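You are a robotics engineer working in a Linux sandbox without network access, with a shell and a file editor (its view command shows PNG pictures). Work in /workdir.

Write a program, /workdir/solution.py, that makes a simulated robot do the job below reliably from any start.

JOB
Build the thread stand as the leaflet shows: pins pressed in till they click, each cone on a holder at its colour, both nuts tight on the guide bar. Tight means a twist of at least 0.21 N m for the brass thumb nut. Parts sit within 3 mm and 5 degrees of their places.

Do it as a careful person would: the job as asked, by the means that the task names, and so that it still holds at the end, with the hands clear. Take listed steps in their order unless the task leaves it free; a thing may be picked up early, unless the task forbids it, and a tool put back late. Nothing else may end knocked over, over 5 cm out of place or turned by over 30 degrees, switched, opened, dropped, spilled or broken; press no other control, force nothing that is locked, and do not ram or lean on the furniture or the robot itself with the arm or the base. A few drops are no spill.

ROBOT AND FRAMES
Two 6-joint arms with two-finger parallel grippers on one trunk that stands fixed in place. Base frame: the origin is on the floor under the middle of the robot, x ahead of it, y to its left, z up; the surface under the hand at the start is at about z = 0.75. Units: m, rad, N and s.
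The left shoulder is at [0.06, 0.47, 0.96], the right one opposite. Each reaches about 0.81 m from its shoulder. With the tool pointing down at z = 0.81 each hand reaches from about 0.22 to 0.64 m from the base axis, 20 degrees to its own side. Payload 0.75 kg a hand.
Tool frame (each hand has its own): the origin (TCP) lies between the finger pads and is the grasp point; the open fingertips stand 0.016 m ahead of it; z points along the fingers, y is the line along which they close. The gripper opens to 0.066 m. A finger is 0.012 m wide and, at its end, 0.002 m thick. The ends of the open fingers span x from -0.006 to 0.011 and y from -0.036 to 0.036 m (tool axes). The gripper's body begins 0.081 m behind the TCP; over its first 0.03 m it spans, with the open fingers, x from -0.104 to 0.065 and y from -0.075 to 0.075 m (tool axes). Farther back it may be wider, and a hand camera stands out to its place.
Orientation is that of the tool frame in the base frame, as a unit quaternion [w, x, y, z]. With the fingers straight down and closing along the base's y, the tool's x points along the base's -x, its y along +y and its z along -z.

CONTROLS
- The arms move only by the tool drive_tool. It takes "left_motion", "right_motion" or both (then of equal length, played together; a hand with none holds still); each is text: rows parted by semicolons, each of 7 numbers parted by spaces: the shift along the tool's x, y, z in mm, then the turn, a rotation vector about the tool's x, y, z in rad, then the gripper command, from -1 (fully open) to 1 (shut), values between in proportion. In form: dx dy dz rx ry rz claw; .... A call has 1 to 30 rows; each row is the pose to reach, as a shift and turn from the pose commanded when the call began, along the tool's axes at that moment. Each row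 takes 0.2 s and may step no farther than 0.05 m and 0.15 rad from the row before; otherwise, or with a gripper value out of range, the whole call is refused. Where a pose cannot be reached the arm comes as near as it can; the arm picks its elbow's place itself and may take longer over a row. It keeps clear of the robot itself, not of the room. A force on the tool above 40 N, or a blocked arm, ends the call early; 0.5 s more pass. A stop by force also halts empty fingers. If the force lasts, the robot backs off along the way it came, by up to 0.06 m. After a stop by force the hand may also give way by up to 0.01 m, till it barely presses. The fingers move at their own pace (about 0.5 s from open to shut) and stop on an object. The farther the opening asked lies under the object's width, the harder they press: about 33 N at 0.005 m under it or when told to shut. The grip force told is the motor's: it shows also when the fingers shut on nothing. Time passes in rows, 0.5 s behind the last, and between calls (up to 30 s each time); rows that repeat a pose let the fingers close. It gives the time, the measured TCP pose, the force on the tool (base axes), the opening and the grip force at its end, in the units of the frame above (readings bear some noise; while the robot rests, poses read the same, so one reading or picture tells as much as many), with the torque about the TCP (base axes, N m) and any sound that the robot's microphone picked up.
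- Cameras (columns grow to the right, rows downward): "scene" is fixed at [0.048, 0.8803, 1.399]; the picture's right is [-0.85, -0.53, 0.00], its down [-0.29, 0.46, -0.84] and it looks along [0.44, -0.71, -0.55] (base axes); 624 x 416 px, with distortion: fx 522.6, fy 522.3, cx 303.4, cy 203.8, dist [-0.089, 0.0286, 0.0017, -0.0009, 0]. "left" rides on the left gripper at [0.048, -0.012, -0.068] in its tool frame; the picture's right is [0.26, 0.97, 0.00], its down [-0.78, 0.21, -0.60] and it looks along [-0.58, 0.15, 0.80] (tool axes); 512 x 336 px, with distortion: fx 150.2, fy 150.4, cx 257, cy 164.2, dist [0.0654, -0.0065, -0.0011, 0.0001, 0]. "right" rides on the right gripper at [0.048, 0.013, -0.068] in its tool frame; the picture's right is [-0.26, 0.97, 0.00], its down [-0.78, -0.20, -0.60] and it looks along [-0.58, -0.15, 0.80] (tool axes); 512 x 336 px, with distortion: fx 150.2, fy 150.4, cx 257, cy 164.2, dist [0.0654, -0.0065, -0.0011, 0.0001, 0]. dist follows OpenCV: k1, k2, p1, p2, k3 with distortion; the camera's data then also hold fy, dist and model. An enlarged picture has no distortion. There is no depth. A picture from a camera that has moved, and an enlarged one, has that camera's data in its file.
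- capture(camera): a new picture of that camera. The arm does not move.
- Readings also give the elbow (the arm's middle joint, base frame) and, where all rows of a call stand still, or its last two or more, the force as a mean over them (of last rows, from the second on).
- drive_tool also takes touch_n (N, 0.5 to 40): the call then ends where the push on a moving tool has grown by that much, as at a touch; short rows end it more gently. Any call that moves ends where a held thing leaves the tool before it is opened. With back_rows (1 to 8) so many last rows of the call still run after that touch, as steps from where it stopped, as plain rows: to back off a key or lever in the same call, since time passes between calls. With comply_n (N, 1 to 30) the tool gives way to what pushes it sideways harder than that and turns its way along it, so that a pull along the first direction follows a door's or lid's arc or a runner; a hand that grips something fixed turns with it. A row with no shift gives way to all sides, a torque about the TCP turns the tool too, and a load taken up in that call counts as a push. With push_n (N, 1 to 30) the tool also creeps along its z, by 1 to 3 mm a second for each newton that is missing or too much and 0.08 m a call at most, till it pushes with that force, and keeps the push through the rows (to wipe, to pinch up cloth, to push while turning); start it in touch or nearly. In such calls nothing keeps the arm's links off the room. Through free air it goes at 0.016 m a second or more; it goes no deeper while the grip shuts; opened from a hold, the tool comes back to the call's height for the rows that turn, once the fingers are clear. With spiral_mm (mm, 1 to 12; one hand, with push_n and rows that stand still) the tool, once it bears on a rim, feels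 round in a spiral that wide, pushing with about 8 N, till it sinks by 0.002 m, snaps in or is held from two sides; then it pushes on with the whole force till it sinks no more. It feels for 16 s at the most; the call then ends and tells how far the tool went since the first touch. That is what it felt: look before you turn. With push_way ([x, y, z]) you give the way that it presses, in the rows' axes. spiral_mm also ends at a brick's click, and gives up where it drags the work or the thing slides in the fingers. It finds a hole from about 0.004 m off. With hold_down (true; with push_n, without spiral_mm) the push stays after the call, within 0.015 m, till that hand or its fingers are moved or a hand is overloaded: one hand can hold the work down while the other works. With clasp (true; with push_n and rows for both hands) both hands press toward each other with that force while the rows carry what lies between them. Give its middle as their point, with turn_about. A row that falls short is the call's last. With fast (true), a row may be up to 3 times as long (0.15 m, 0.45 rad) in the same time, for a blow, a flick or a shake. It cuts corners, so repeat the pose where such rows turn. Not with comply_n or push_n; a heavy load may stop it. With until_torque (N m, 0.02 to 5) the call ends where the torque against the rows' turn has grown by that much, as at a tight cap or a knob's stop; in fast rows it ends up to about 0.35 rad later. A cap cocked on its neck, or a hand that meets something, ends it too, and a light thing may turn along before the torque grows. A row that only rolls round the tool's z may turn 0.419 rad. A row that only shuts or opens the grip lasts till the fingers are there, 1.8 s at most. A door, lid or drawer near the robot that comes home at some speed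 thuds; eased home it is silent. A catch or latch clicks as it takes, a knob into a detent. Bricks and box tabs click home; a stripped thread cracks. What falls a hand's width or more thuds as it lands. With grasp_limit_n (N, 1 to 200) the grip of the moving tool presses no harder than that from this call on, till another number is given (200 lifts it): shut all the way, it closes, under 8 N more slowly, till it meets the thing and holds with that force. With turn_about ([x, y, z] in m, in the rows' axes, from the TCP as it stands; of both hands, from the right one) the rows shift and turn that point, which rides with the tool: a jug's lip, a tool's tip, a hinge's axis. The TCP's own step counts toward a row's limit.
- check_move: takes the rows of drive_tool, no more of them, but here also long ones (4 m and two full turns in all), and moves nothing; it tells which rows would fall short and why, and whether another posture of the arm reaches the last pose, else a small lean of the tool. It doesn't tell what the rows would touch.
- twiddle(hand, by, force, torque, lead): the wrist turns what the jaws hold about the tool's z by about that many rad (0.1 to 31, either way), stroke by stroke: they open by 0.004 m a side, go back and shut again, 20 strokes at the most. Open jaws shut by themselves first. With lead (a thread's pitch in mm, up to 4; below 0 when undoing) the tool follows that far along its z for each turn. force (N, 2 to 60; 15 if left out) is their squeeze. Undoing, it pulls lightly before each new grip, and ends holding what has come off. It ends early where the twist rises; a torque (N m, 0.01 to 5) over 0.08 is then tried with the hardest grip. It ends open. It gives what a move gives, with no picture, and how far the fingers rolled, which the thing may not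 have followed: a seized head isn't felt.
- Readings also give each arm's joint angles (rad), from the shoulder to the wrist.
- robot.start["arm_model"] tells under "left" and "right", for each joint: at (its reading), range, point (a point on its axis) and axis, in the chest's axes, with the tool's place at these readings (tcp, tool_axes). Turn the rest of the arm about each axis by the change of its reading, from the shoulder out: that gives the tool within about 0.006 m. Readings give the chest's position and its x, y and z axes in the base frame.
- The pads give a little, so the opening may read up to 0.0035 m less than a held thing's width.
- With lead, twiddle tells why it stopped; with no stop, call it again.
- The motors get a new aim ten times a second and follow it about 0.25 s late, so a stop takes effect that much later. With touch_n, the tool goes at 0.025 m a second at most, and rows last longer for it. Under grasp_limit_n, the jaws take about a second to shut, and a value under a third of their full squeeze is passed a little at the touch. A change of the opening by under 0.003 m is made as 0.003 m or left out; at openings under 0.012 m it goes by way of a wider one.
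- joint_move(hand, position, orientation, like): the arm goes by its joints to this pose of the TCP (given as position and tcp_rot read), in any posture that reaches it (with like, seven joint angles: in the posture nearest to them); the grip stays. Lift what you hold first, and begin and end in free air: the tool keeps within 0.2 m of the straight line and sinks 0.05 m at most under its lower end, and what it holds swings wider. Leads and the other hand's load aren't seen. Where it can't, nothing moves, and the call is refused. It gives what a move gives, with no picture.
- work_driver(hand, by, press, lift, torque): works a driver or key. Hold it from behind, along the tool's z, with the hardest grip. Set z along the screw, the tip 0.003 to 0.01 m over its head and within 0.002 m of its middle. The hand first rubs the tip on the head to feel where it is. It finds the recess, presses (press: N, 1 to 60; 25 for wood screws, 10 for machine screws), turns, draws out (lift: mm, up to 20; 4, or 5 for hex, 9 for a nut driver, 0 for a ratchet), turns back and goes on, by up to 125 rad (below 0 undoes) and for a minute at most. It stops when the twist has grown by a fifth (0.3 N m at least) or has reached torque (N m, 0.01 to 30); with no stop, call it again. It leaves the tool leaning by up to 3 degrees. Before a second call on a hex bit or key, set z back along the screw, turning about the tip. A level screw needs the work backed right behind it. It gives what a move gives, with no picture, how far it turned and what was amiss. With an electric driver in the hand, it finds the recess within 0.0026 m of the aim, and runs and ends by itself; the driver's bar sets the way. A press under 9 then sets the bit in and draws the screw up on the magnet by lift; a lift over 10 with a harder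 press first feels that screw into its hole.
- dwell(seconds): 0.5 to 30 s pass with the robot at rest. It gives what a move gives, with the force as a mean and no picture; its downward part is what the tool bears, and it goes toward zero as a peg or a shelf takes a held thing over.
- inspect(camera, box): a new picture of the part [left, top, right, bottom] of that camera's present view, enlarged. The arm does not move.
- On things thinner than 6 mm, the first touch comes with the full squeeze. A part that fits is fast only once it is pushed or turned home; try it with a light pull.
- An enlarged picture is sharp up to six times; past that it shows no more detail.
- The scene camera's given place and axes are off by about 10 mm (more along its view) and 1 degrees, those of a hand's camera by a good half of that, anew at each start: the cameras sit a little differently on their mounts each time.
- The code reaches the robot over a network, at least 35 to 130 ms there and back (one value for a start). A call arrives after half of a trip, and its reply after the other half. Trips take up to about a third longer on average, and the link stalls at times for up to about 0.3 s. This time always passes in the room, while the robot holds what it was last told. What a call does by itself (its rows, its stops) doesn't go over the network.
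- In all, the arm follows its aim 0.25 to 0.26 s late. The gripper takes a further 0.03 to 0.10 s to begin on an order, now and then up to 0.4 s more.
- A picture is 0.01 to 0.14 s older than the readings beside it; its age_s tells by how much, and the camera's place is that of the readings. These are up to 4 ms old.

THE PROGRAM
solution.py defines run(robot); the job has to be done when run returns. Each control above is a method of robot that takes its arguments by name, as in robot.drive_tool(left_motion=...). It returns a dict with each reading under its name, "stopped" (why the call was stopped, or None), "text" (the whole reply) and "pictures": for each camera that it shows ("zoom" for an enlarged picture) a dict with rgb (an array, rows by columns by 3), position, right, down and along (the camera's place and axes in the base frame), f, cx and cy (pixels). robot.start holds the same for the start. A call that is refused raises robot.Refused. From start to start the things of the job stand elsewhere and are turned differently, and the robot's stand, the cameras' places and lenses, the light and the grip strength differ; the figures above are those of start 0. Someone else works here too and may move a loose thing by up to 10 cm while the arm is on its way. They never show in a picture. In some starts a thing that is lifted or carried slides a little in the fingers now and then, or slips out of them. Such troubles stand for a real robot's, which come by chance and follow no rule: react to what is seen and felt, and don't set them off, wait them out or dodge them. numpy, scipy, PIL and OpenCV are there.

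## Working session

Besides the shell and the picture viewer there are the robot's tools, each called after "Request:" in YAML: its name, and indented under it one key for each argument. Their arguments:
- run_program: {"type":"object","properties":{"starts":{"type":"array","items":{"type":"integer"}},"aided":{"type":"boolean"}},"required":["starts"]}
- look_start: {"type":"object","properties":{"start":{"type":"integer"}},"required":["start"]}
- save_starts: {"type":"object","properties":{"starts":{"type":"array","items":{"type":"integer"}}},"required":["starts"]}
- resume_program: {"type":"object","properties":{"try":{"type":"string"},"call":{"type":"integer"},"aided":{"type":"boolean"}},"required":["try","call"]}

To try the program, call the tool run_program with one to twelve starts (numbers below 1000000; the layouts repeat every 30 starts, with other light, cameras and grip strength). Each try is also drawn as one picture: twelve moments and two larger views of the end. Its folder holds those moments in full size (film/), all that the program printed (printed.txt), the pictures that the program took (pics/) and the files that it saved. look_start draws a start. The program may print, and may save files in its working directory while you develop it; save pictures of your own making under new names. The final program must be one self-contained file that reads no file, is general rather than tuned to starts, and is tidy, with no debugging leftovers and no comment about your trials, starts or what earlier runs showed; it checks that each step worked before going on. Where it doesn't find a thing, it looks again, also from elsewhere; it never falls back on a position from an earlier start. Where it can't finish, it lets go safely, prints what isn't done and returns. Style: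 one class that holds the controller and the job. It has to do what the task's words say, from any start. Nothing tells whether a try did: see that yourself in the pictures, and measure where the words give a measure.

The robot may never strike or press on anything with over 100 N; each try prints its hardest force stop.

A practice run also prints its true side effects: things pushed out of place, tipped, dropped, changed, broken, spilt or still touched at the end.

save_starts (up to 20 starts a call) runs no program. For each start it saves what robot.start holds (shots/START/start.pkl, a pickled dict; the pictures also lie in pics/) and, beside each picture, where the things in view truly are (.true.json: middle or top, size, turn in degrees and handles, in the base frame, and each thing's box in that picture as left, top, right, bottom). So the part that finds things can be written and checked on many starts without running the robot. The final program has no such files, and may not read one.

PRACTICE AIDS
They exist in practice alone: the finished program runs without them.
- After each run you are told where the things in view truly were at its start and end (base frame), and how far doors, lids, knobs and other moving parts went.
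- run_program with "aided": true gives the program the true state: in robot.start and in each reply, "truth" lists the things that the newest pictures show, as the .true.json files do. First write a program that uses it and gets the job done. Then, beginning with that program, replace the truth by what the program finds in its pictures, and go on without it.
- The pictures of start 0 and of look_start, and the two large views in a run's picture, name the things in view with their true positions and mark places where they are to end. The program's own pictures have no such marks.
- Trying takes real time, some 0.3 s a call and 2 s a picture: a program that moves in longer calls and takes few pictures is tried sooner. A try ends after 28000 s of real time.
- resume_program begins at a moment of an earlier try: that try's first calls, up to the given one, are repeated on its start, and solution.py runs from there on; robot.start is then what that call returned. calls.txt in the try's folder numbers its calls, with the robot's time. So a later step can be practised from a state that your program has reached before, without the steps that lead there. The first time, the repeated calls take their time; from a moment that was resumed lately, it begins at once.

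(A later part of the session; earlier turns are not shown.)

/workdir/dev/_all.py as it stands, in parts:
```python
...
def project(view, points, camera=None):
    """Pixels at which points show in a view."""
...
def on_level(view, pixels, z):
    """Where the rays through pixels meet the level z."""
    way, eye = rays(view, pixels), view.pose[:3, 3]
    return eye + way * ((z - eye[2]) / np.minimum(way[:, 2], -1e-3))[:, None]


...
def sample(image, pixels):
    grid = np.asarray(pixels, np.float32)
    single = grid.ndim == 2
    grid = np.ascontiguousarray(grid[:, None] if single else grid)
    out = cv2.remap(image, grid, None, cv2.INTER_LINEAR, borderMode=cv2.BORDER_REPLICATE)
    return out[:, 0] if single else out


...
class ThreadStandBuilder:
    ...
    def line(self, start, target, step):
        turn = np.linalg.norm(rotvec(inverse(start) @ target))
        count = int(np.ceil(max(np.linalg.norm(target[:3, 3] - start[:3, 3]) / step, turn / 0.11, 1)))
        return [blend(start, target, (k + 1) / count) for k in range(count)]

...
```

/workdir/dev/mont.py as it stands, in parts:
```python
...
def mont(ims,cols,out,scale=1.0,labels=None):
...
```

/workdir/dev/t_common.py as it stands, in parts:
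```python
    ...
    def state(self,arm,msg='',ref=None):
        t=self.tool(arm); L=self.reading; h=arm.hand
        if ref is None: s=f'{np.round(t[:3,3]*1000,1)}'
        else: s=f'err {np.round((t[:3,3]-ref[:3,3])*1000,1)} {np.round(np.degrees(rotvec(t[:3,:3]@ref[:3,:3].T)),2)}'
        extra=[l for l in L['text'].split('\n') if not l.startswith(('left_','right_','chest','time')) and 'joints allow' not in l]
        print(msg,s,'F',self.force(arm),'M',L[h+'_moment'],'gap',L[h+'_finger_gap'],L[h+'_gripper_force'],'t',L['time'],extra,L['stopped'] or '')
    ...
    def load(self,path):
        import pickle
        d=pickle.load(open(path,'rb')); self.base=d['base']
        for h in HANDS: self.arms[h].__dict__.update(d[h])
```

```bash
cd /workdir; ls; ls src dev runs; cat src/a_head.py
```

```text
__pycache__
dev
mk.sh
pics
runs
shots
solution.py
src
start0
truth.txt
v
dev:
__pycache__
_all.py
e1.py
e2.py
e3.py
e4.py
e5.py
e6.py
e7.py
fitarm.py
fitbase.py
fitfr.py
kin0.py
lib0.py
mont.py
off.py
show.py
t_common.py
t_run.py
true18.pkl
vis0.py

runs:
003_start0
004_start1
005_start0
006_start18
007_start18
008_start18
008_start5
009_start18
010_start18
011_start18
012_start18
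013_start18

src:
a_head.py
b_arm.py
"""Builds the thread stand of the leaflet with two arms, guided by the hand cameras.

Poses are 4 x 4 matrices in the robot's base frame, lengths are in metres.
"""
from types import SimpleNamespace

import cv2
import numpy as np
from scipy import ndimage
from scipy.optimize import least_squares
from scipy.spatial.transform import Rotation

HANDS = ("left", "right")
TABLE = 0.75
UP = np.array([0.0, 0.0, 1.0])
DOWN = np.diag([-1.0, 1.0, -1.0])
OPEN = 0.066

# The arms: readings of the six real joints, and how far each trails its aim
# (rad per N m of weight; rad of friction; rad of friction per N m).
JOINTS = [0, 1, 3, 4, 5, 6]
SAG = np.array([0, 2.55, 2.6, 18, 10, 0]) / 1000
FRICTION = np.array([2.5, 3.2, 3.2, 3.0, 3.6, 3.3]) / 1000
LOAD_FRICTION = np.array([0, 1.5, 1.6, 5, 6, 0]) / 1000
STRETCH = 0.606

# The stand's base, in its own frame: x along it, z up from the table.
PLATE = np.array([0.155, 0.067, 0.016])
HOLES = np.array([[x, -0.013, 0.016] for x in (-0.108, -0.036, 0.036, 0.108)])
MARKS = HOLES * [1, 0, 1] + [0, -0.056, 0]
SOCKETS = np.array([[x, 0.047, 0.056] for x in (-0.135, 0.135)])


def rotation(vector):
    return cv2.Rodrigues(np.array(vector, float))[0]


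def rotvec(matrix):
    return Rotation.from_matrix(matrix[:3, :3]).as_rotvec()


def pose(rot=np.eye(3), place=(0, 0, 0)):
    out = np.eye(4)
    out[:3, :3], out[:3, 3] = rot, place
    return out


def from_twist(six):
    return pose(rotation(six[3:6]), six[:3])


def to_twist(matrix):
    return np.r_[matrix[:3, 3], rotvec(matrix)]


def inverse(matrix):
    return pose(matrix[:3, :3].T, -matrix[:3, :3].T @ matrix[:3, 3])


def apply(matrix, points):
    return np.asarray(points) @ matrix[:3, :3].T + matrix[:3, 3]


def shifted(matrix, shift):
    return pose(matrix[:3, :3], matrix[:3, 3] + shift)


def flat_pose(x, y, yaw, z=TABLE):
    return pose(rotation(UP * yaw), (x, y, z))


def heading(matrix):
    return np.arctan2(matrix[1, 0], matrix[0, 0])


def wrap(angle):
    return (angle + np.pi) % (2 * np.pi) - np.pi


def unit(vector):
    return vector / (np.linalg.norm(vector, axis=-1, keepdims=True) + 1e-12)


def square_up(matrix):
    u, _, vt = np.linalg.svd(matrix)
    return u @ vt


def hand_rotation(yaw, pitch=0.0):
    """Fingers down, the camera looking towards yaw, the fingers leaning that way by pitch."""
    return rotation(UP * yaw) @ rotation([0, -pitch, 0]) @ DOWN


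def blend(a, b, t):
    """The pose a share t of the way from a to b."""
    turn = rotvec(b[:3, :3] @ a[:3, :3].T)
    return pose(rotation(turn * t) @ a[:3, :3], a[:3, 3] + t * (b[:3, 3] - a[:3, 3]))


def project(view, points, camera=None):
    """Pixels at which points show in a view."""
    local = apply(inverse(view.pose if camera is None else camera), points)
    depth = np.maximum(local[..., 2], 1e-4)
    x, y = local[..., 0] / depth, local[..., 1] / depth
    k1, k2, p1, p2 = view.dist[:4]
    r2 = np.minimum(x * x + y * y, 5)
    gain = 1 + k1 * r2 + k2 * r2 * r2
    return np.stack([view.f * (x * gain + 2 * p1 * x * y + p2 * (r2 + 2 * x * x)) + view.cx,
                     view.fy * (y * gain + p1 * (r2 + 2 * y * y) + 2 * p2 * x * y) + view.cy], -1)


def rays(view, pixels):
    lens = np.array([[view.f, 0, view.cx], [0, view.fy, view.cy], [0, 0, 1]])
    flat = cv2.undistortPointsIter(np.array(pixels, float).reshape(-1, 1, 2), lens, view.dist,
                                   None, None, (3, 30, 1e-8))[:, 0]
    return unit(np.c_[flat, np.ones(len(flat))]) @ view.pose[:3, :3].T


def on_level(view, pixels, z):
    """Where the rays through pixels meet the level z."""
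    way, eye = rays(view, pixels), view.pose[:3, 3]
    return eye + way * ((z - eye[2]) / np.minimum(way[:, 2], -1e-3))[:, None]


def in_picture(view, pixels, margin=3):
    size = np.array(view.rgb.shape[1::-1])
    return ((pixels > margin) & (pixels < size - 1 - margin)).all(-1)


def sample(image, pixels):
    grid = np.asarray(pixels, np.float32)
    single = grid.ndim == 2
    grid = np.ascontiguousarray(grid[:, None] if single else grid)
    out = cv2.remap(image, grid, None, cv2.INTER_LINEAR, borderMode=cv2.BORDER_REPLICATE)
    return out[:, 0] if single else out


def line_edge(a, b, count, margin=0.12):
    """An edge is an array of rows: a point on it and its direction there."""
    a, b = np.array(a, float), np.array(b, float)
    share = np.linspace(margin, 1 - margin, count)[:, None]
    return np.c_[a + (b - a) * share, np.tile(unit(b - a), (count, 1))]


def box_edge(centre, half, counts, sense=1, margin=0.15):
    """A level rectangle; with sense 1 its inside lies to the left, seen from above."""
    corners = np.array(centre) + np.array([[-1, -1, 0], [1, -1, 0], [1, 1, 0], [-1, 1, 0]]) * [*half[:2], 0]
    sides = [line_edge(corners[i], corners[(i + 1) % 4], counts[i % 2], margin) for i in range(4)]
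    return np.vstack(sides) * [1, 1, 1, sense, sense, sense]


def ring_edge(centre, radius, count, sense=1):
    """A level circle; with sense 1 its inside lies to the left, seen from above."""
    angle = np.arange(count) * 2 * np.pi / count
    out = np.c_[np.cos(angle), np.sin(angle), 0 * angle]
    return np.c_[np.array(centre) + radius * out, sense * np.cross(UP, out)]


def moved_edge(matrix, edge):
    return np.c_[apply(matrix, edge[:, :3]), edge[:, 3:] @ matrix[:3, :3].T]


def edge_pixels(view, edge, camera=None):
    """An edge's pixels, and its normals there, which point to its left."""
    pixels = project(view, edge[:, :3], camera)
    along = unit(project(view, edge[:, :3] + 1e-4 * edge[:, 3:], camera) - pixels)
    return pixels, np.c_[along[:, 1], -along[:, 0]]


def find_steps(image, pixels, normals, reach):
    """The steepest rise of the image along each normal (of a colour image: its steepest change)."""
    offsets = np.arange(-reach - 2, reach + 2.01, 0.5)
    along = np.c_[-normals[:, 1], normals[:, 0]]
    grid = pixels[:, None] + normals[:, None] * offsets[None, :, None]
    profile = sum(sample(image, grid + k * along[:, None]) for k in (-1, 0, 1)) / 3
    slope = 2 * ndimage.gaussian_filter1d(profile, 1.6, axis=1, order=1)
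    if slope.ndim == 3:
        slope = np.linalg.norm(slope, axis=2)
    peak = np.zeros(slope.shape, bool)
    peak[:, 4:-4] = (slope[:, 4:-4] >= slope[:, 3:-5]) & (slope[:, 4:-4] >= slope[:, 5:-3])
    score = np.maximum(slope, 0) * peak * np.exp(-0.5 * (offsets / reach) ** 2)
    best = np.clip(score.argmax(1), 1, len(offsets) - 2)
    row = np.arange(len(pixels))
    before, top, after = slope[row, best - 1], slope[row, best], slope[row, best + 1]
    strength = top * (score[row, best] > 0)
    fine = np.clip(0.25 * (before - after) / np.minimum(before - 2 * top + after, -1e-6), -0.5, 0.5)
    return pixels + normals * (offsets[best] + fine)[:, None], strength


def base_edges():
    """The edges of the base, with its light faces to their left."""
    edges = [box_edge((0, 0, PLATE[2]), PLATE, (30, 14), margin=0.04)]
    edges += [box_edge(mark, (0.01985, 0.00685), (6, 4), -1) for mark in MARKS]
    edges += [ring_edge(hole, 0.0037, 10, -1) for hole in HOLES]
    for socket in SOCKETS:
        edges += [box_edge(socket, (0.014, 0.014), (5, 5)), box_edge(socket, (0.0073, 0.0073), (4, 4), -1)]
    return np.vstack(edges)


class Unfinished(Exception):
    """A step of the job could not be done."""
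```

```bash
cd /workdir; cat src/b_arm.py; cat dev/t_common.py; cat dev/t_run.py; cat mk.sh; cat dev/show.py; cat dev/off.py
```

```text
class ThreadStandBuilder:
    """The controller of both arms, and the job."""

    def __init__(self, robot):
        self.robot = robot
        self.reading = robot.start
        self.arms = {hand: self.new_arm(hand) for hand in HANDS}
        self.base = None

    # ---------------------------------------------------------------- kinematics

    def new_arm(self, hand):
        start = self.robot.start
        model = start["arm_model"][hand]
        chest = pose(square_up(np.array(start["chest axes"]).T), start["chest position"])
        tool = chest @ pose(square_up(np.array(model["tool_axes"]).T), model["tcp"])
        picture = start["pictures"][hand]
        return SimpleNamespace(
            hand=hand, side=1 if hand == "left" else -1, rest_tool=tool,
            rest=np.array(model["at"])[JOINTS], limits=np.array(model["range"])[JOINTS],
            points=apply(chest, np.array(model["point"])[JOINTS]),
            axes=unit(np.array(model["axis"])[JOINTS]) @ chest[:3, :3].T,
            nominal_mount=inverse(self.read_tool(hand)) @ self.read_camera(picture),
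            mount=np.zeros(6), offsets=np.zeros(6), sense=np.zeros(6), aim=None, claw=-1.0,
            sightings=[], held=None)

    def read_tool(self, hand):
        w, x, y, z = self.reading[hand + "_tcp_rot"]
        return pose(Rotation.from_quat([x, y, z, w]).as_matrix(), self.reading[hand + "_position"])

    @staticmethod
    def read_camera(picture):
        axes = np.array([picture["right"], picture["down"], picture["along"]]).T
        return pose(square_up(axes), picture["position"])

    @staticmethod
    def chain(arm, angles):
        """The tool's pose at these joint angles, with a point on each joint's axis, and the axes."""
        rot, place, points, axes = np.eye(3), np.zeros(3), [], []
        for point, axis, turn in zip(arm.points, arm.axes, angles - arm.rest):
            points.append(rot @ point + place)
            axes.append(rot @ axis)
            rot = rot @ rotation(axis * turn)
            place = points[-1] - rot @ point
        return pose(rot, place) @ arm.rest_tool, np.array(points), np.array(axes)

    def solve(self, arm, target, angles):
        """The joint angles near the given ones that put the tool at target, or None."""
        for _ in range(30):
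            tool, points, axes = self.chain(arm, angles)
            error = np.r_[target[:3, 3] - tool[:3, 3], rotvec(target[:3, :3] @ tool[:3, :3].T)]
            if np.abs(error).max() < 2e-6:
                return angles
            jacobian = np.c_[np.cross(axes, tool[:3, 3] - points), axes].T
            step = np.linalg.solve(jacobian.T @ jacobian + 1e-7 * np.eye(6), jacobian.T @ error)
            angles = angles + step * min(1.0, 0.5 / np.abs(step).max())
        return None

    def motor_angles(self, arm, tool=None):
        """The motors' angles, finer than they are read, from a read pose of the tool."""
        coarse = np.array(self.reading[arm.hand + "_joint angles"])[JOINTS]
        fine = self.solve(arm, self.read_tool(arm.hand) if tool is None else tool, coarse)
        return coarse if fine is None else fine

    def tool(self, arm):
        """Where the tool truly is."""
        return self.chain(arm, self.motor_angles(arm) + arm.offsets)[0]

    def lag(self, arm, angles, sense):
        """How far the joints come to rest from their aims after moving in the given senses."""
        tool, points, axes = self.chain(arm, angles)
        weights = [(7.85, (points[1] + points[2]) / 2, 2), (7.85, (points[2] + points[4]) / 2, 3),
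                   (8.83, apply(tool, (0.005, 0, -0.11)), 6)]
        torque = np.zeros(6)
        for weight, centre, joints in weights:
            torque[:joints] += (axes * np.cross(centre - points, -weight * UP)).sum(1)[:joints]
        return SAG * torque - sense * (FRICTION + LOAD_FRICTION * np.abs(torque))

    # ---------------------------------------------------------------- motion

    def call(self, control, **arguments):
        reply = getattr(self.robot, control)(**arguments)
        if "left_position" in reply:
            self.reading = reply
        return reply

    def gap(self, arm):
        return self.reading[arm.hand + "_finger_gap"]

    def force(self, arm):
        return np.array(self.reading.get(arm.hand + "_mean force") or self.reading[arm.hand + "_ft_force"])

    def rows(self, arm, twists):
        text = "; ".join(" ".join(f"{value:.5f}" for value in (*(row[:3] * 1000), *row[3:], arm.claw))
                         for row in twists)
        return {arm.hand + "_motion": text}

    def guess_aim(self, arm):
        """Estimates the pose that is commanded from where the joints have come to rest."""
        angles = self.motor_angles(arm)
        arm.aim = self.chain(arm, angles - self.lag(arm, angles, arm.sense))[0]

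    def follow(self, arm, path, hold=0, **options):
        """Drives through true poses, one a row, leading each joint by its sag and friction."""
        if arm.aim is None:
            self.guess_aim(arm)
        angles, aims, senses, sense = self.motor_angles(arm), [], [], arm.sense
        for target in path:
            solved = self.solve(arm, target, angles + arm.offsets)
            if solved is None:
                raise Unfinished(f"the {arm.hand} arm does not reach {np.round(target[:3, 3], 3)}")
            step = solved - arm.offsets - angles
            sense = np.clip(sense + step / 0.001, -1, 1)
            angles = angles + step
            aims.append(self.chain(arm, angles - self.lag(arm, angles, sense))[0])
            senses.append(sense)
        aims, senses = aims + aims[-1:] * hold, senses + senses[-1:] * hold
        while aims:
            twists, last = [], np.zeros(6)
            while aims and len(twists) < 30:
                row = to_twist(inverse(arm.aim) @ aims[0])
                size = max(np.linalg.norm(row[:3] - last[:3]) / 0.049, np.linalg.norm(row[3:] - last[3:]) / 0.145)
                if twists and np.linalg.norm(row[3:]) > 2.8:
                    break
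                last = row if size <= 1 else last + (row - last) / np.ceil(size)
                twists.append(last)
                if size <= 1:
                    aims.pop(0)
                    arm.sense = senses.pop(0)
            reply = self.call("drive_tool", **self.rows(arm, twists), **options)
            arm.aim = arm.aim @ from_twist(last)
            if reply["stopped"]:
                arm.aim = None
                break
        return reply

    def line(self, start, target, step):
        turn = np.linalg.norm(rotvec(inverse(start) @ target))
        count = int(np.ceil(max(np.linalg.norm(target[:3, 3] - start[:3, 3]) / step, turn / 0.11, 1)))
        return [blend(start, target, (k + 1) / count) for k in range(count)]

    def move(self, arm, *targets, step=0.035, **options):
        """Straight lines through the targets."""
        path = [self.tool(arm)]
        for target in targets:
            path += self.line(path[-1], target, step)
        before = self.motor_angles(arm)
        reply = self.follow(arm, path[1:], **options)
        self.note_rest(arm, before)
        return reply

    def note_rest(self, arm, before):
        """After a move through free air, draws the tracked aim towards what the joints show."""
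        if arm.aim is not None:
            tracked = arm.aim
            self.guess_aim(arm)
            far = np.abs(to_twist(inverse(tracked) @ arm.aim) / [1, 1, 1, 3, 3, 3]).max() > 0.008
            arm.aim = blend(tracked, arm.aim, 1.0 if far else 0.3)

    def grip(self, arm, gap, **options):
        """Opens or shuts the fingers to a gap."""
        arm.claw = float(np.clip(1 - 2 * gap / OPEN, -1, 1))
        return self.call("drive_tool", **self.rows(arm, [np.zeros(6)] * 3), **options)

    # ---------------------------------------------------------------- pictures

    def camera(self, arm, angles, offsets=None, mount=None):
        offsets, mount = (arm.offsets, arm.mount) if offsets is None else (offsets, mount)
        return self.chain(arm, angles + offsets)[0] @ from_twist(mount) @ arm.nominal_mount

    def view(self, arm, box=None):
        """A picture of a hand's camera, or of a part of it enlarged, with its true pose."""
        if box is None:
            picture = self.robot.capture(camera=arm.hand)["pictures"][arm.hand]
        else:
            picture = self.robot.inspect(camera=arm.hand, box=[int(v) for v in box])["pictures"]["zoom"]
        angles = self.motor_angles(arm, self.read_camera(picture) @ inverse(arm.nominal_mount))
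        return SimpleNamespace(
            rgb=picture["rgb"].astype(np.float32), f=picture["f"], fy=picture.get("fy", picture["f"]),
            cx=picture["cx"], cy=picture["cy"], dist=np.array(picture.get("dist", np.zeros(5)), float),
            angles=angles, pose=self.camera(arm, angles), tool=self.chain(arm, angles + arm.offsets)[0],
            gap=self.gap(arm), hand=arm.hand)

    # ---- dev only
    def truth(self,name,src=None):
        out=[]
        for r in (self.robot.start,self.robot.capture(camera='scene'),self.robot.capture(camera='left'),self.robot.capture(camera='right'))[1:]:
            for t in r['truth']:
                if name in t['name'] and not any(t['centre']==u['centre'] for u in out): out.append(t)
        return out
    def fit_base(self,view,cam,reaches=(20,12,6,3,2)):
        E=base_edges(); feat=view.rgb.min(2)
        dark=cv2.dilate(cv2.morphologyEx((view.rgb.max(2)<55).astype(np.uint8),cv2.MORPH_OPEN,np.ones((25,25),np.uint8)),np.ones((9,9),np.uint8))
        for r in reaches:
            px,n=edge_pixels(view,E,cam); q,st=find_steps(feat,px,n,r)
            ok=(st>8)&in_picture(view,px)&(sample(dark,q)==0)
            if ok.sum()<20: return cam,(E[ok,:3],q[ok],n[ok])
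            x=least_squares(lambda x:((project(view,E[ok,:3],cam@from_twist(x))-q[ok])*n[ok]).sum(1),np.zeros(6),loss='cauchy',f_scale=r/5,x_scale=0.001).x
            cam=cam@from_twist(x)
        ok&=abs(((project(view,E[:,:3],cam)-q)*n).sum(1))<1
        return cam,(E[ok,:3],q[ok],n[ok])
    def calib(self,arm,poses):
        for k,P in enumerate(poses):
            self.move(arm,P); v=self.view(arm)
            c0=inverse(self.base)@v.pose
            tries=[c0@from_twist([0,0,0,a,b,c]) for a in (-.05,0,.05) for b in (-.05,0,.05) for c in (-.07,0,.07)] if k==0 else [c0]
            cam,pts=max((self.fit_base(v,c) for c in tries),key=lambda r:len(r[1][0]))
            if len(pts[0])>100: arm.sightings.append((v,pts))
            b0=self.base
            def res(x):
                B=b0@flat_pose(*x[12:15],0)
                o=[((project(v,apply(B,P),self.camera(arm,v.angles,x[:6],x[6:12]))-q)*n).sum(1)*0.3 for v,(P,q,n) in arm.sightings]
                return np.concatenate(o+[x[:6]/[.02,.02,.02,.05,.05,.05],x[6:9]/0.005,x[9:12]/0.008,x[12:15]/[0.0005,0.0005,0.005]])
            r=least_squares(res,np.r_[arm.offsets,arm.mount,0,0,0],x_scale=0.001); x=r.x
            arm.offsets,arm.mount=x[:6],x[6:12]; self.base=b0@flat_pose(*x[12:15],0)
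            print('calib',len(pts[0]),'rms',round(r.fun[:-15].std()/0.3,2),np.round(np.degrees(x[:6]),2),np.round(x[6:9]*1000,1),np.round(np.degrees(x[9:12]),2),np.round(self.base[:2,3],4),round(np.degrees(heading(self.base)),2))
    def look_pose(self,arm,target,yaw,pitch,back=0.1,z=0.95):
        R=hand_rotation(np.radians(yaw),np.radians(pitch)); d=np.array([np.cos(np.radians(yaw)),np.sin(np.radians(yaw)),0])
        p=np.array(target)-d*back; p[2]=z; return pose(R,p)
    def state(self,arm,msg='',ref=None):
        t=self.tool(arm); L=self.reading; h=arm.hand
        if ref is None: s=f'{np.round(t[:3,3]*1000,1)}'
        else: s=f'err {np.round((t[:3,3]-ref[:3,3])*1000,1)} {np.round(np.degrees(rotvec(t[:3,:3]@ref[:3,:3].T)),2)}'
        extra=[l for l in L['text'].split('\n') if not l.startswith(('left_','right_','chest','time')) and 'joints allow' not in l]
        print(msg,s,'F',self.force(arm),'M',L[h+'_moment'],'gap',L[h+'_finger_gap'],L[h+'_gripper_force'],'t',L['time'],extra,L['stopped'] or '')
    def dump(self):
        import pickle
        pickle.dump({h:dict(offsets=a.offsets,mount=a.mount,aim=a.aim,claw=a.claw,sense=a.sense) for h,a in self.arms.items()}|{'base':self.base,'views':getattr(self,'kept',[])},open('state.pkl','wb'))
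    def keep(self,v,tag=''):
        v.tag=tag; self.__dict__.setdefault('kept',[]).append(v); return v
    def zoom(self,arm,P,half=43):
        start=self.robot.start['pictures'][arm.hand]
        v=SimpleNamespace(f=start['f'],fy=start['fy'],cx=start['cx'],cy=start['cy'],dist=start['dist'],pose=self.camera(arm,self.motor_angles(arm)))
        u=project(v,np.array(P)); u=np.clip(u,[half,half*.65],[512-half,336-half*.65])
        return self.view(arm,[u[0]-half,u[1]-half*.65,u[0]+half,u[1]+half*.65])
    def scene(self,P,half=52,tag='scene'):
        st=self.robot.start['pictures']['scene']
        v=SimpleNamespace(f=st['f'],fy=st['fy'],cx=st['cx'],cy=st['cy'],dist=st['dist'],pose=self.read_camera(st))
        u=project(v,np.array(P)); u=np.clip(u,[half,half*.66],[624-half,416-half*.66])
        p=self.robot.inspect(camera='scene',box=[int(x) for x in (u[0]-half,u[1]-half*.66,u[0]+half,u[1]+half*.66)])['pictures']['zoom']
        return self.keep(SimpleNamespace(rgb=p['rgb'].astype(np.float32),f=p['f'],fy=p['f'],cx=p['cx'],cy=p['cy'],dist=np.zeros(5),pose=self.read_camera(p)),tag)
    def settle(self,arm,P,tol=0.0007,n=4):
        for k in range(n):
            self.move(arm,P,step=0.02)
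            if np.linalg.norm(self.tool(arm)[:3,3]-P[:3,3])<tol: break
    def push(self,arm,n=10,rows=5,way=-UP,**kw):
        w=self.tool(arm)[:3,:3].T@way
        r=self.call('drive_tool',**self.rows(arm,[np.zeros(6)]*rows),push_n=n,push_way=[float(x) for x in w],**kw); arm.aim=None
        return r
    def load(self,path):
        import pickle
        d=pickle.load(open(path,'rb')); self.base=d['base']
        for h in HANDS: self.arms[h].__dict__.update(d[h])

def run(robot):
    import time,traceback; t0=time.time()
    s=ThreadStandBuilder(robot)
    try: main(s,s.arms['right'],s.arms['left'])
    except Exception: traceback.print_exc()
    s.dump(); print('wall',time.time()-t0)
#!/bin/bash
# usage: mk.sh dev/eN.py
cd /workdir; cat $(ls src/*.py | grep -v '/z') dev/t_common.py $1 dev/t_run.py > solution.py; python3 -m py_compile solution.py
import sys; sys.path.insert(0,'/workdir/dev')
from mont import *
V=pickle.load(open(sys.argv[1]+'/state.pkl','rb'))['views']
idx=eval(sys.argv[2]) if len(sys.argv)>2 and sys.argv[2]!='all' else range(len(V))
mont([V[i].rgb.astype(np.uint8)[:,:,::-1] for i in idx],int(sys.argv[3]) if len(sys.argv)>3 else 3,'/workdir/v/a.png',float(sys.argv[4]) if len(sys.argv)>4 else 1,[f'{i} {V[i].tag}' for i in idx])
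print(len(V))
import sys,pickle,glob,os
sys.path.insert(0,'/workdir/dev')
src=''.join(open(f).read() for f in sorted(glob.glob('/workdir/src/*.py')) if not os.path.basename(f).startswith('z'))
exec(compile(src,'/workdir/dev/_all.py','exec')); open('/workdir/dev/_all.py','w').write(src)
from mont import mont
class Fake:
    def __init__(s,n): s.start=pickle.load(open(f'/workdir/shots/{n}/start.pkl','rb'))
def builder(n): return ThreadStandBuilder(Fake(n))
def bgr(v): return np.ascontiguousarray(v.rgb.astype(np.uint8)[:,:,::-1])
def draw(v,uv,ok=None,scale=2,im=None,col=None):
    if im is None: im=cv2.resize(bgr(v),None,fx=scale,fy=scale,interpolation=cv2.INTER_CUBIC)
    for i,q in enumerate(np.reshape(uv,(-1,2))):
        if abs(q).max()<3000: cv2.circle(im,tuple(int(x) for x in ((q+.5)*scale-.5)*16),int(16*1.2),col or ((0,255,0) if ok is None or ok[i] else (0,0,255)),-1,cv2.LINE_AA,4)
    return im
np.set_printoptions(suppress=True,linewidth=170)
```

```bash
cd /workdir; cat dev/e7.py; python3 dev/show.py runs/013_start18 all 4 0.7; cat runs/013_start18/printed.txt | tail -20; cat dev/mont.py
```

```text
def main(s,R,Lf):
    s.load('/workdir/runs/010_start18/state.pkl')
    for a in (R,Lf): a.aim=None; a.claw=-1; a.sense=np.zeros(6)
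    s.move(Lf,pose(hand_rotation(0),[0.3,0.45,1.08]))
    s.move(R,pose(hand_rotation(0),[0.3,-0.2,1.1]))
    def look(arm,P,yaw,pitch,dist,tag,half=55,wide=False):
        Rm=hand_rotation(np.radians(yaw),np.radians(pitch))
        T=pose(Rm,np.array(P)-Rm@np.array([0.035,0,dist]))
        s.move(arm,pose(s.tool(arm)[:3,:3],[*s.tool(arm)[:2,3],1.05]),pose(Rm,[*T[:2,3],1.05]),T); s.call('dwell',seconds=0.5)
        if wide: s.keep(s.view(arm),tag)
        s.keep(s.zoom(arm,P,half),tag); s.state(arm,tag)
    look(R,[0.343,-0.305,0.80],-60,50,0.09,'pin',55,True)
    look(R,[0.323,-0.5,0.955],-90,50,0.07,'masttop',43,True)
    s.keep(s.zoom(R,[0.323,-0.5,0.80],55),'mastfoot')
    look(R,[0.323,-0.5,0.96],-10,10,0.05,'masttop',43,True)
    look(R,[0.29,-0.34,0.77],-90,20,0.16,'nuts',43,True)
    s.keep(s.zoom(R,[0.238,-0.29,0.776],43),'barend')
    s.move(R,pose(hand_rotation(0),[0.3,-0.3,1.1]))
    s.keep(s.view(R),'top')
    s.move(R,pose(hand_rotation(-0.3),[0.42,-0.42,1.1]))
    s.keep(s.view(R),'top')
    look(Lf,[0.517,0.168,0.78],-45,40,0.09,'holder',50,True)
    look(Lf,[0.40,0.175,0.78],-45,0,0.08,'holder',50)
    look(Lf,[0.347,0.267,0.81],-80,50,0.12,'cone',70,True)
    look(Lf,[0.347,0.267,0.83],-30,0,0.09,'cone',60)
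    s.move(Lf,pose(hand_rotation(0),[0.3,0.45,1.08]))
    s.move(Lf,pose(hand_rotation(-0.5),[0.40,0.33,1.08])); s.keep(s.view(Lf),'top')
19
pin [ 320.4 -267.6  883.3] F [-0.09  0.02  1.91] M [-0.02, 0.05, -0.08] gap 0.0659 0.1 t 9.9 [] 
masttop [ 322.5 -470.2 1023.6] F [0.2  0.43 2.39] M [-0.13, 0.08, -0.08] gap 0.0659 0.0 t 14.0 [] 
masttop [ 348.6 -504.6 1016.6] F [0.32 0.49 2.63] M [-0.04, 0.19, -0.01] gap 0.0659 0.0 t 19.2 [] 
nuts [ 288.9 -317.9  929.4] F [ 0.27 -0.11  2.05] M [-0.06, 0.11, -0.07] gap 0.0659 0.1 t 24.5 [] 
holder [494.3 190.1 867.9] F [-0.49  0.56  1.34] M [-0.04, 0.05, 0.03] gap 0.0659 0.2 t 35.2 [] 
holder [424.2 151.4 859.3] F [ 0.99 -1.16  2.36] M [0.11, 0.09, 0.0] gap 0.0659 0.1 t 40.7 [] 
cone [335.5 337.1 913. ] F [1.03 0.84 2.68] M [-0.04, 0.07, -0.16] gap 0.0659 0.1 t 46.6 [] 
cone [376.3 248.3 918.8] F [ 0.99 -0.28  2.6 ] M [0.06, 0.15, -0.01] gap 0.0659 0.1 t 52.3 [] 
wall 47.40454387664795
import cv2,numpy as np,sys,pickle
def mont(ims,cols,out,scale=1.0,labels=None):
    ims=[cv2.resize(i,None,fx=scale,fy=scale,interpolation=cv2.INTER_CUBIC if scale>1 else cv2.INTER_AREA) if scale!=1 else i.copy() for i in ims]
    H=max(i.shape[0] for i in ims);W=max(i.shape[1] for i in ims)
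    rows=(len(ims)+cols-1)//cols
    o=np.zeros((rows*H,cols*W,3),np.uint8)
    for k,i in enumerate(ims):
        i=np.ascontiguousarray(i)
        cv2.putText(i,str(labels[k]) if labels else str(k),(4,16),0,0.55,(0,255,255),2)
        o[k//cols*H:k//cols*H+i.shape[0],k%cols*W:k%cols*W+i.shape[1]]=i
    cv2.imwrite(out,o)
def bgr(p): return np.ascontiguousarray(p['rgb'][:,:,::-1])
```

View /workdir/v/a.png

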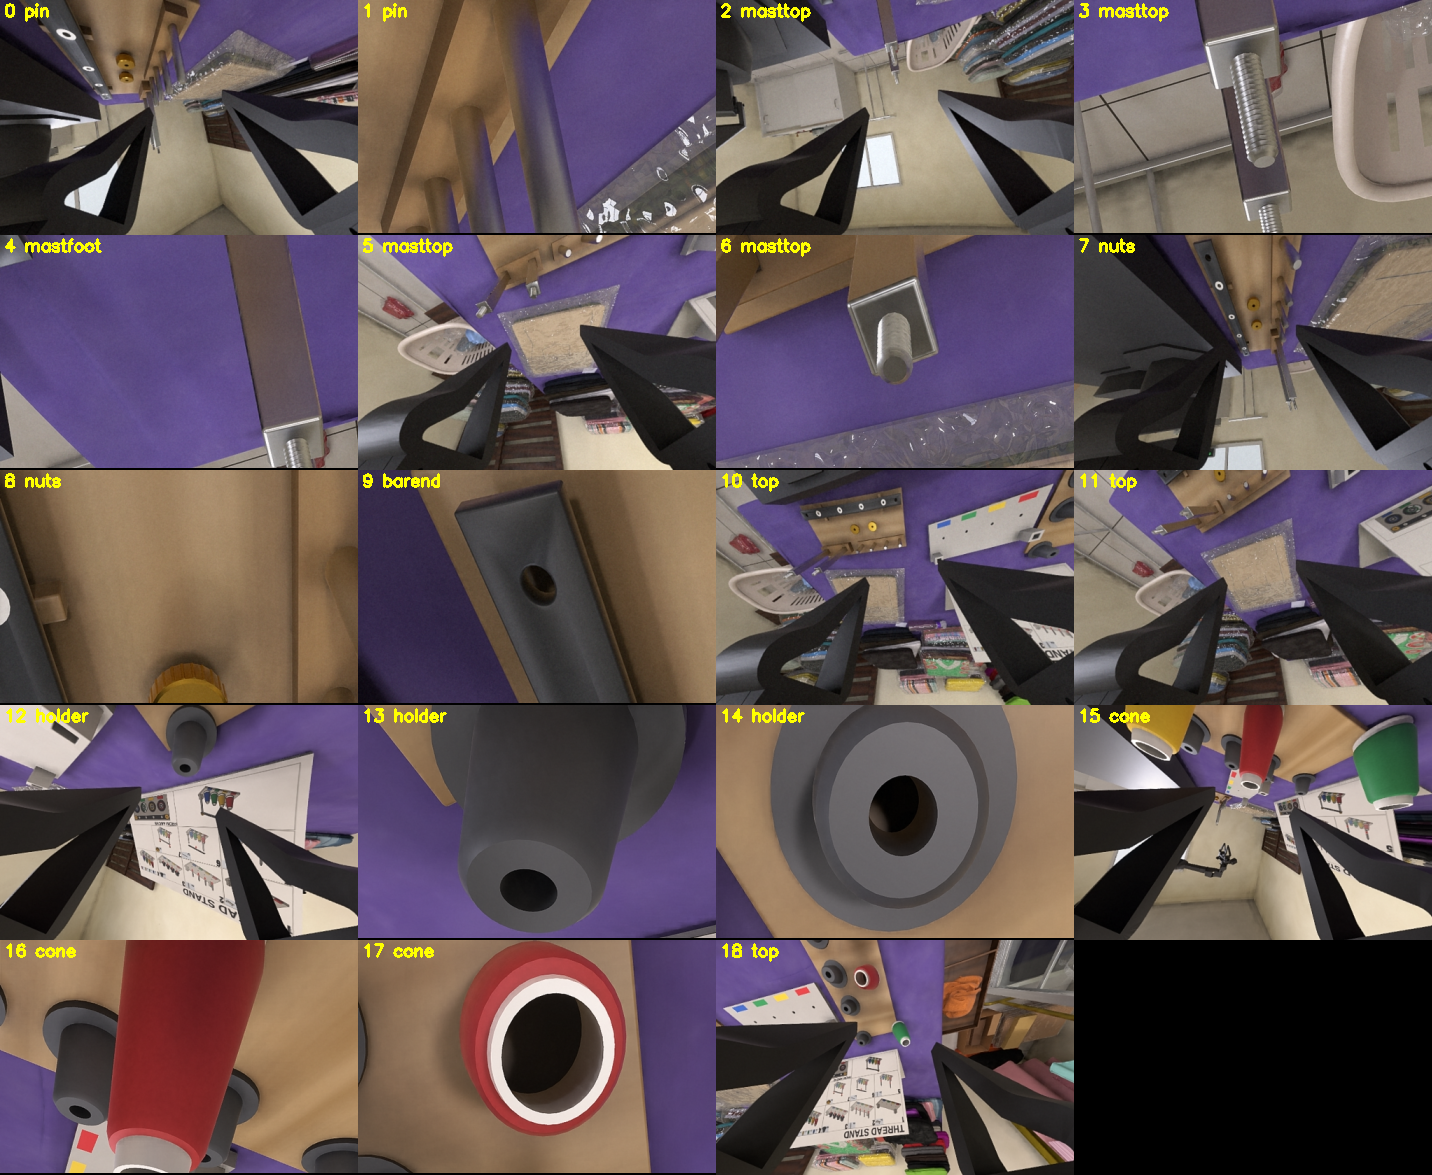

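View /workdir/start0/pics/000_scene.png

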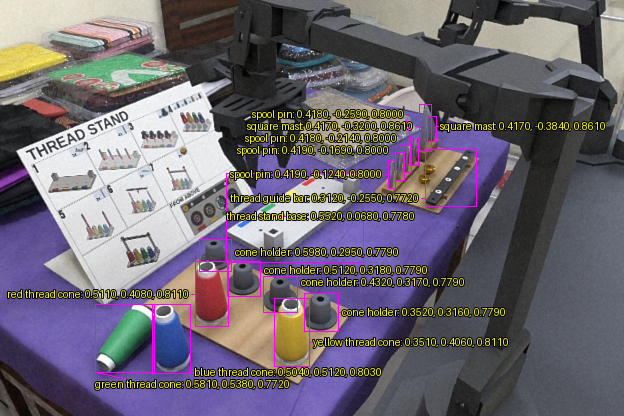

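```bash
cd /workdir; grep -A22 -w '^18' truth.txt | head -40; head -c 1500 truth.txt; ls runs/013_start18 runs/013_start18/film; python3 dev/show.py runs/013_start18 '[3,6,14,17,13,16]' 3 1
```

```text
--- 0
   thread stand base [0.552, 0.068, 0.778] [0.31, 0.134, 0.056] 83.0 0 [0.75, 0.806] {}
   cone holder [0.352, 0.316, 0.779] [0.06, 0.06, 0.043] -89.0 0 [0.758, 0.801] {}
   red thread cone [0.511, 0.408, 0.811] [0.055, 0.055, 0.106] -89.0 0 [0.758, 0.864] {}
   cone holder [0.432, 0.317, 0.779] [0.06, 0.06, 0.043] -89.0 0 [0.758, 0.801] {}
   yellow thread cone [0.351, 0.406, 0.811] [0.055, 0.055, 0.106] -89.0 0 [0.758, 0.864] {}
   cone holder [0.512, 0.318, 0.779] [0.06, 0.06, 0.043] -89.0 0 [0.758, 0.801] {}
   green thread cone [0.581, 0.538, 0.772] [0.055, 0.055, 0.106] 10.0 96 [0.73, 0.813] {}
   cone holder [0.598, 0.295, 0.779] [0.06, 0.06, 0.043] 15.0 0 [0.758, 0.801] {}
   blue thread cone [0.504, 0.512, 0.803] [0.055, 0.055, 0.106] -177.0 0 [0.75, 0.856] {}
   square mast [0.417, -0.32, 0.861] [0.014, 0.014, 0.206] -91.0 0 [0.758, 0.964] {}
   square mast [0.417, -0.384, 0.861] [0.014, 0.014, 0.206] -91.0 0 [0.758, 0.964] {}
   thread guide bar [0.312, -0.255, 0.772] [0.3, 0.024, 0.008] -91.0 0 [0.768, 0.776] {}
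   spool pin [0.419, -0.124, 0.8] [0.012, 0.012, 0.08] -91.0 0 [0.76, 0.84] {}
   spool pin [0.419, -0.169, 0.8] [0.012, 0.012, 0.08] -91.0 0 [0.76, 0.84] {}
   spool pin [0.418, -0.214, 0.8] [0.012, 0.012, 0.08] -91.0 0 [0.76, 0.84] {}
   spool pin [0.418, -0.259, 0.8] [0.012, 0.012, 0.08] -91.0 0 [0.76, 0.84] {}
--- 1
   thread stand base [0.505, -0.046, 0.778] [0.31, 0.134, 0.056] 94.0 0 [0.75, 0.806] {}
   cone holder [0.29, 0.225, 0.779] [0.06, runs/013_start18:
calls.txt
film
film.png
pics
printed.txt
solution.py
state.pkl

runs/013_start18/film:
00_0s.png
01_9s.png
02_14s.png
03_19s.png
04_24s.png
05_30s.png
06_30s.png
07_35s.png
08_41s.png
09_47s.png
10_52s.png
11_56s.png
19
```

View /workdir/v/a.png

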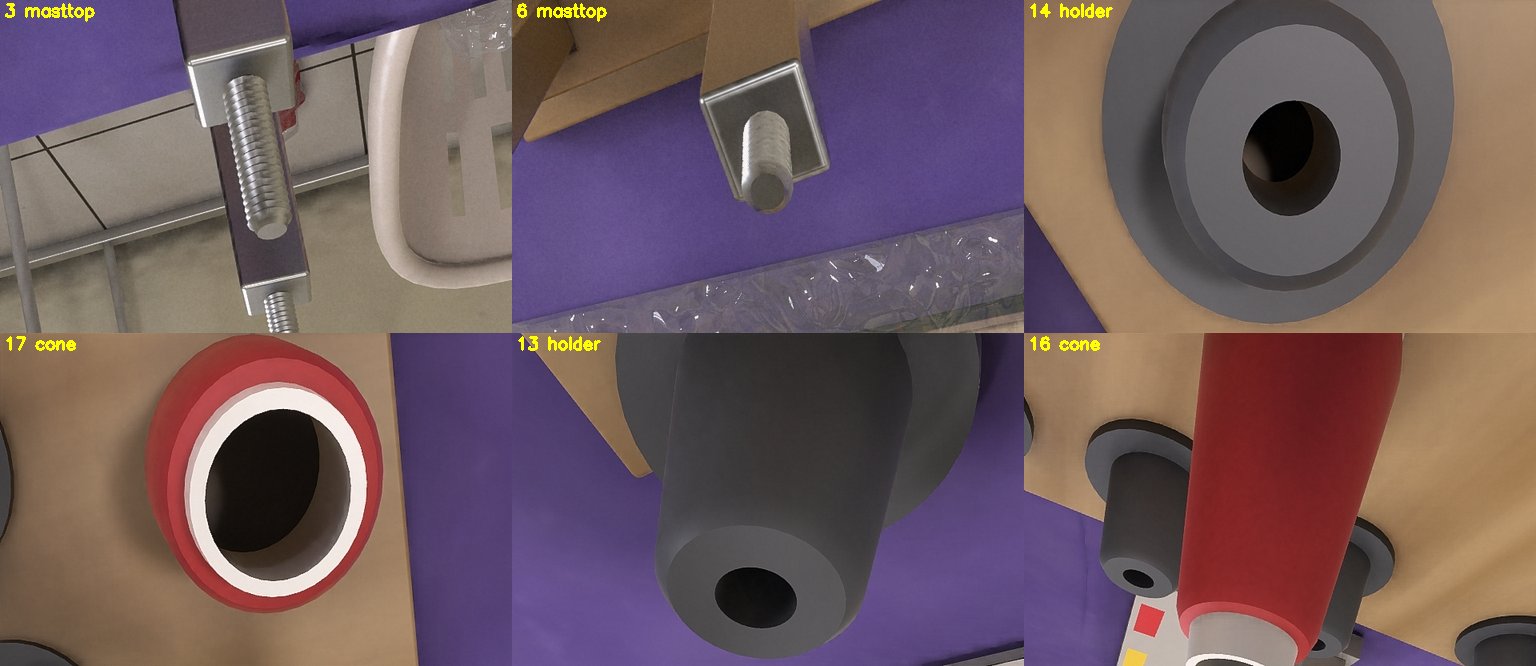

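```bash
cd /workdir; grep -A17 -e '--- 18' truth.txt; cat > dev/m1.py <<'E'
from off import *
V=pickle.load(open('/workdir/runs/013_start18/state.pkl','rb'))['views']
def ortho(v,c,z,half,n=500):
    g=np.linspace(-half,half,n); X,Y=np.meshgrid(g,-g)
    P=np.stack([c[0]+X,c[1]+Y,z+0*X],-1)
    im=sample(v.rgb,project(v,P)).astype(np.uint8)[:,:,::-1].copy()
    for k in np.arange(-half,half+1e-9,0.005):
        p=int((k+half)/2/half*(n-1)); cv2.line(im,(p,0),(p,8),(0,255,255)); cv2.line(im,(0,p),(8,p),(0,255,255))
    return im
def cen(v,u,z): return on_level(v,[u],z)[0]
ims=[]
for i,u,z,h in [(14,(268,157),0.801,0.035),(17,(278,160),0.864,0.035),(6,(255,190),0.964,0.015),(6,(252,132),0.946,0.015),(9,(257,165),0.776,0.025),(13,(244,265),0.793,0.035)]:
    c=cen(V[i],u,z); print(i,c); ims.append(ortho(V[i],c,z,h))
mont(ims,3,'/workdir/v/a.png')
E
cd dev; python3 m1.py
```

```text
--- 18
   thread stand base [0.391, -0.046, 0.778] [0.31, 0.134, 0.056] -89.0 0 [0.75, 0.806] {}
   cone holder [0.24, 0.175, 0.779] [0.06, 0.06, 0.043] -90.0 0 [0.758, 0.801] {}
   red thread cone [0.347, 0.267, 0.811] [0.055, 0.055, 0.106] -46.0 0 [0.758, 0.864] {}
   cone holder [0.32, 0.175, 0.779] [0.06, 0.06, 0.043] -90.0 0 [0.758, 0.801] {}
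   yellow thread cone [0.24, 0.265, 0.811] [0.055, 0.055, 0.106] -90.0 0 [0.758, 0.864] {}
   cone holder [0.4, 0.175, 0.779] [0.06, 0.06, 0.043] -90.0 0 [0.758, 0.801] {}
   green thread cone [0.516, 0.321, 0.807] [0.055, 0.055, 0.106] 74.0 12 [0.748, 0.866] {}
   cone holder [0.517, 0.168, 0.779] [0.06, 0.06, 0.043] -2.0 0 [0.758, 0.801] {}
   blue thread cone [0.244, 0.367, 0.803] [0.055, 0.055, 0.106] 16.0 0 [0.75, 0.856] {}
   square mast [0.323, -0.5, 0.861] [0.014, 0.014, 0.206] -96.0 0 [0.758, 0.964] {}
   square mast [0.317, -0.563, 0.861] [0.014, 0.014, 0.206] -96.0 0 [0.758, 0.964] {}
   thread guide bar [0.224, -0.425, 0.772] [0.3, 0.024, 0.008] -96.0 0 [0.768, 0.776] {}
   spool pin [0.343, -0.305, 0.8] [0.012, 0.012, 0.08] -96.0 0 [0.76, 0.84] {}
   spool pin [0.339, -0.349, 0.8] [0.012, 0.012, 0.08] -96.0 0 [0.76, 0.84] {}
   spool pin [0.334, -0.394, 0.8] [0.012, 0.012, 0.08] -96.0 0 [0.76, 0.84] {}
   spool pin [0.329, -0.439, 0.8] [0.012, 0.012, 0.08] -96.0 0 [0.76, 0.84] {}
--- 19
14 [0.39865695 0.17622333 0.801     ]
17 [0.34483611 0.26810599 0.864     ]
6 [ 0.32439401 -0.50119057  0.964     ]
6 [ 0.32366321 -0.50095087  0.946     ]
9 [ 0.23856091 -0.29186182  0.776     ]
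13 [0.52366422 0.16348319 0.793     ]
```

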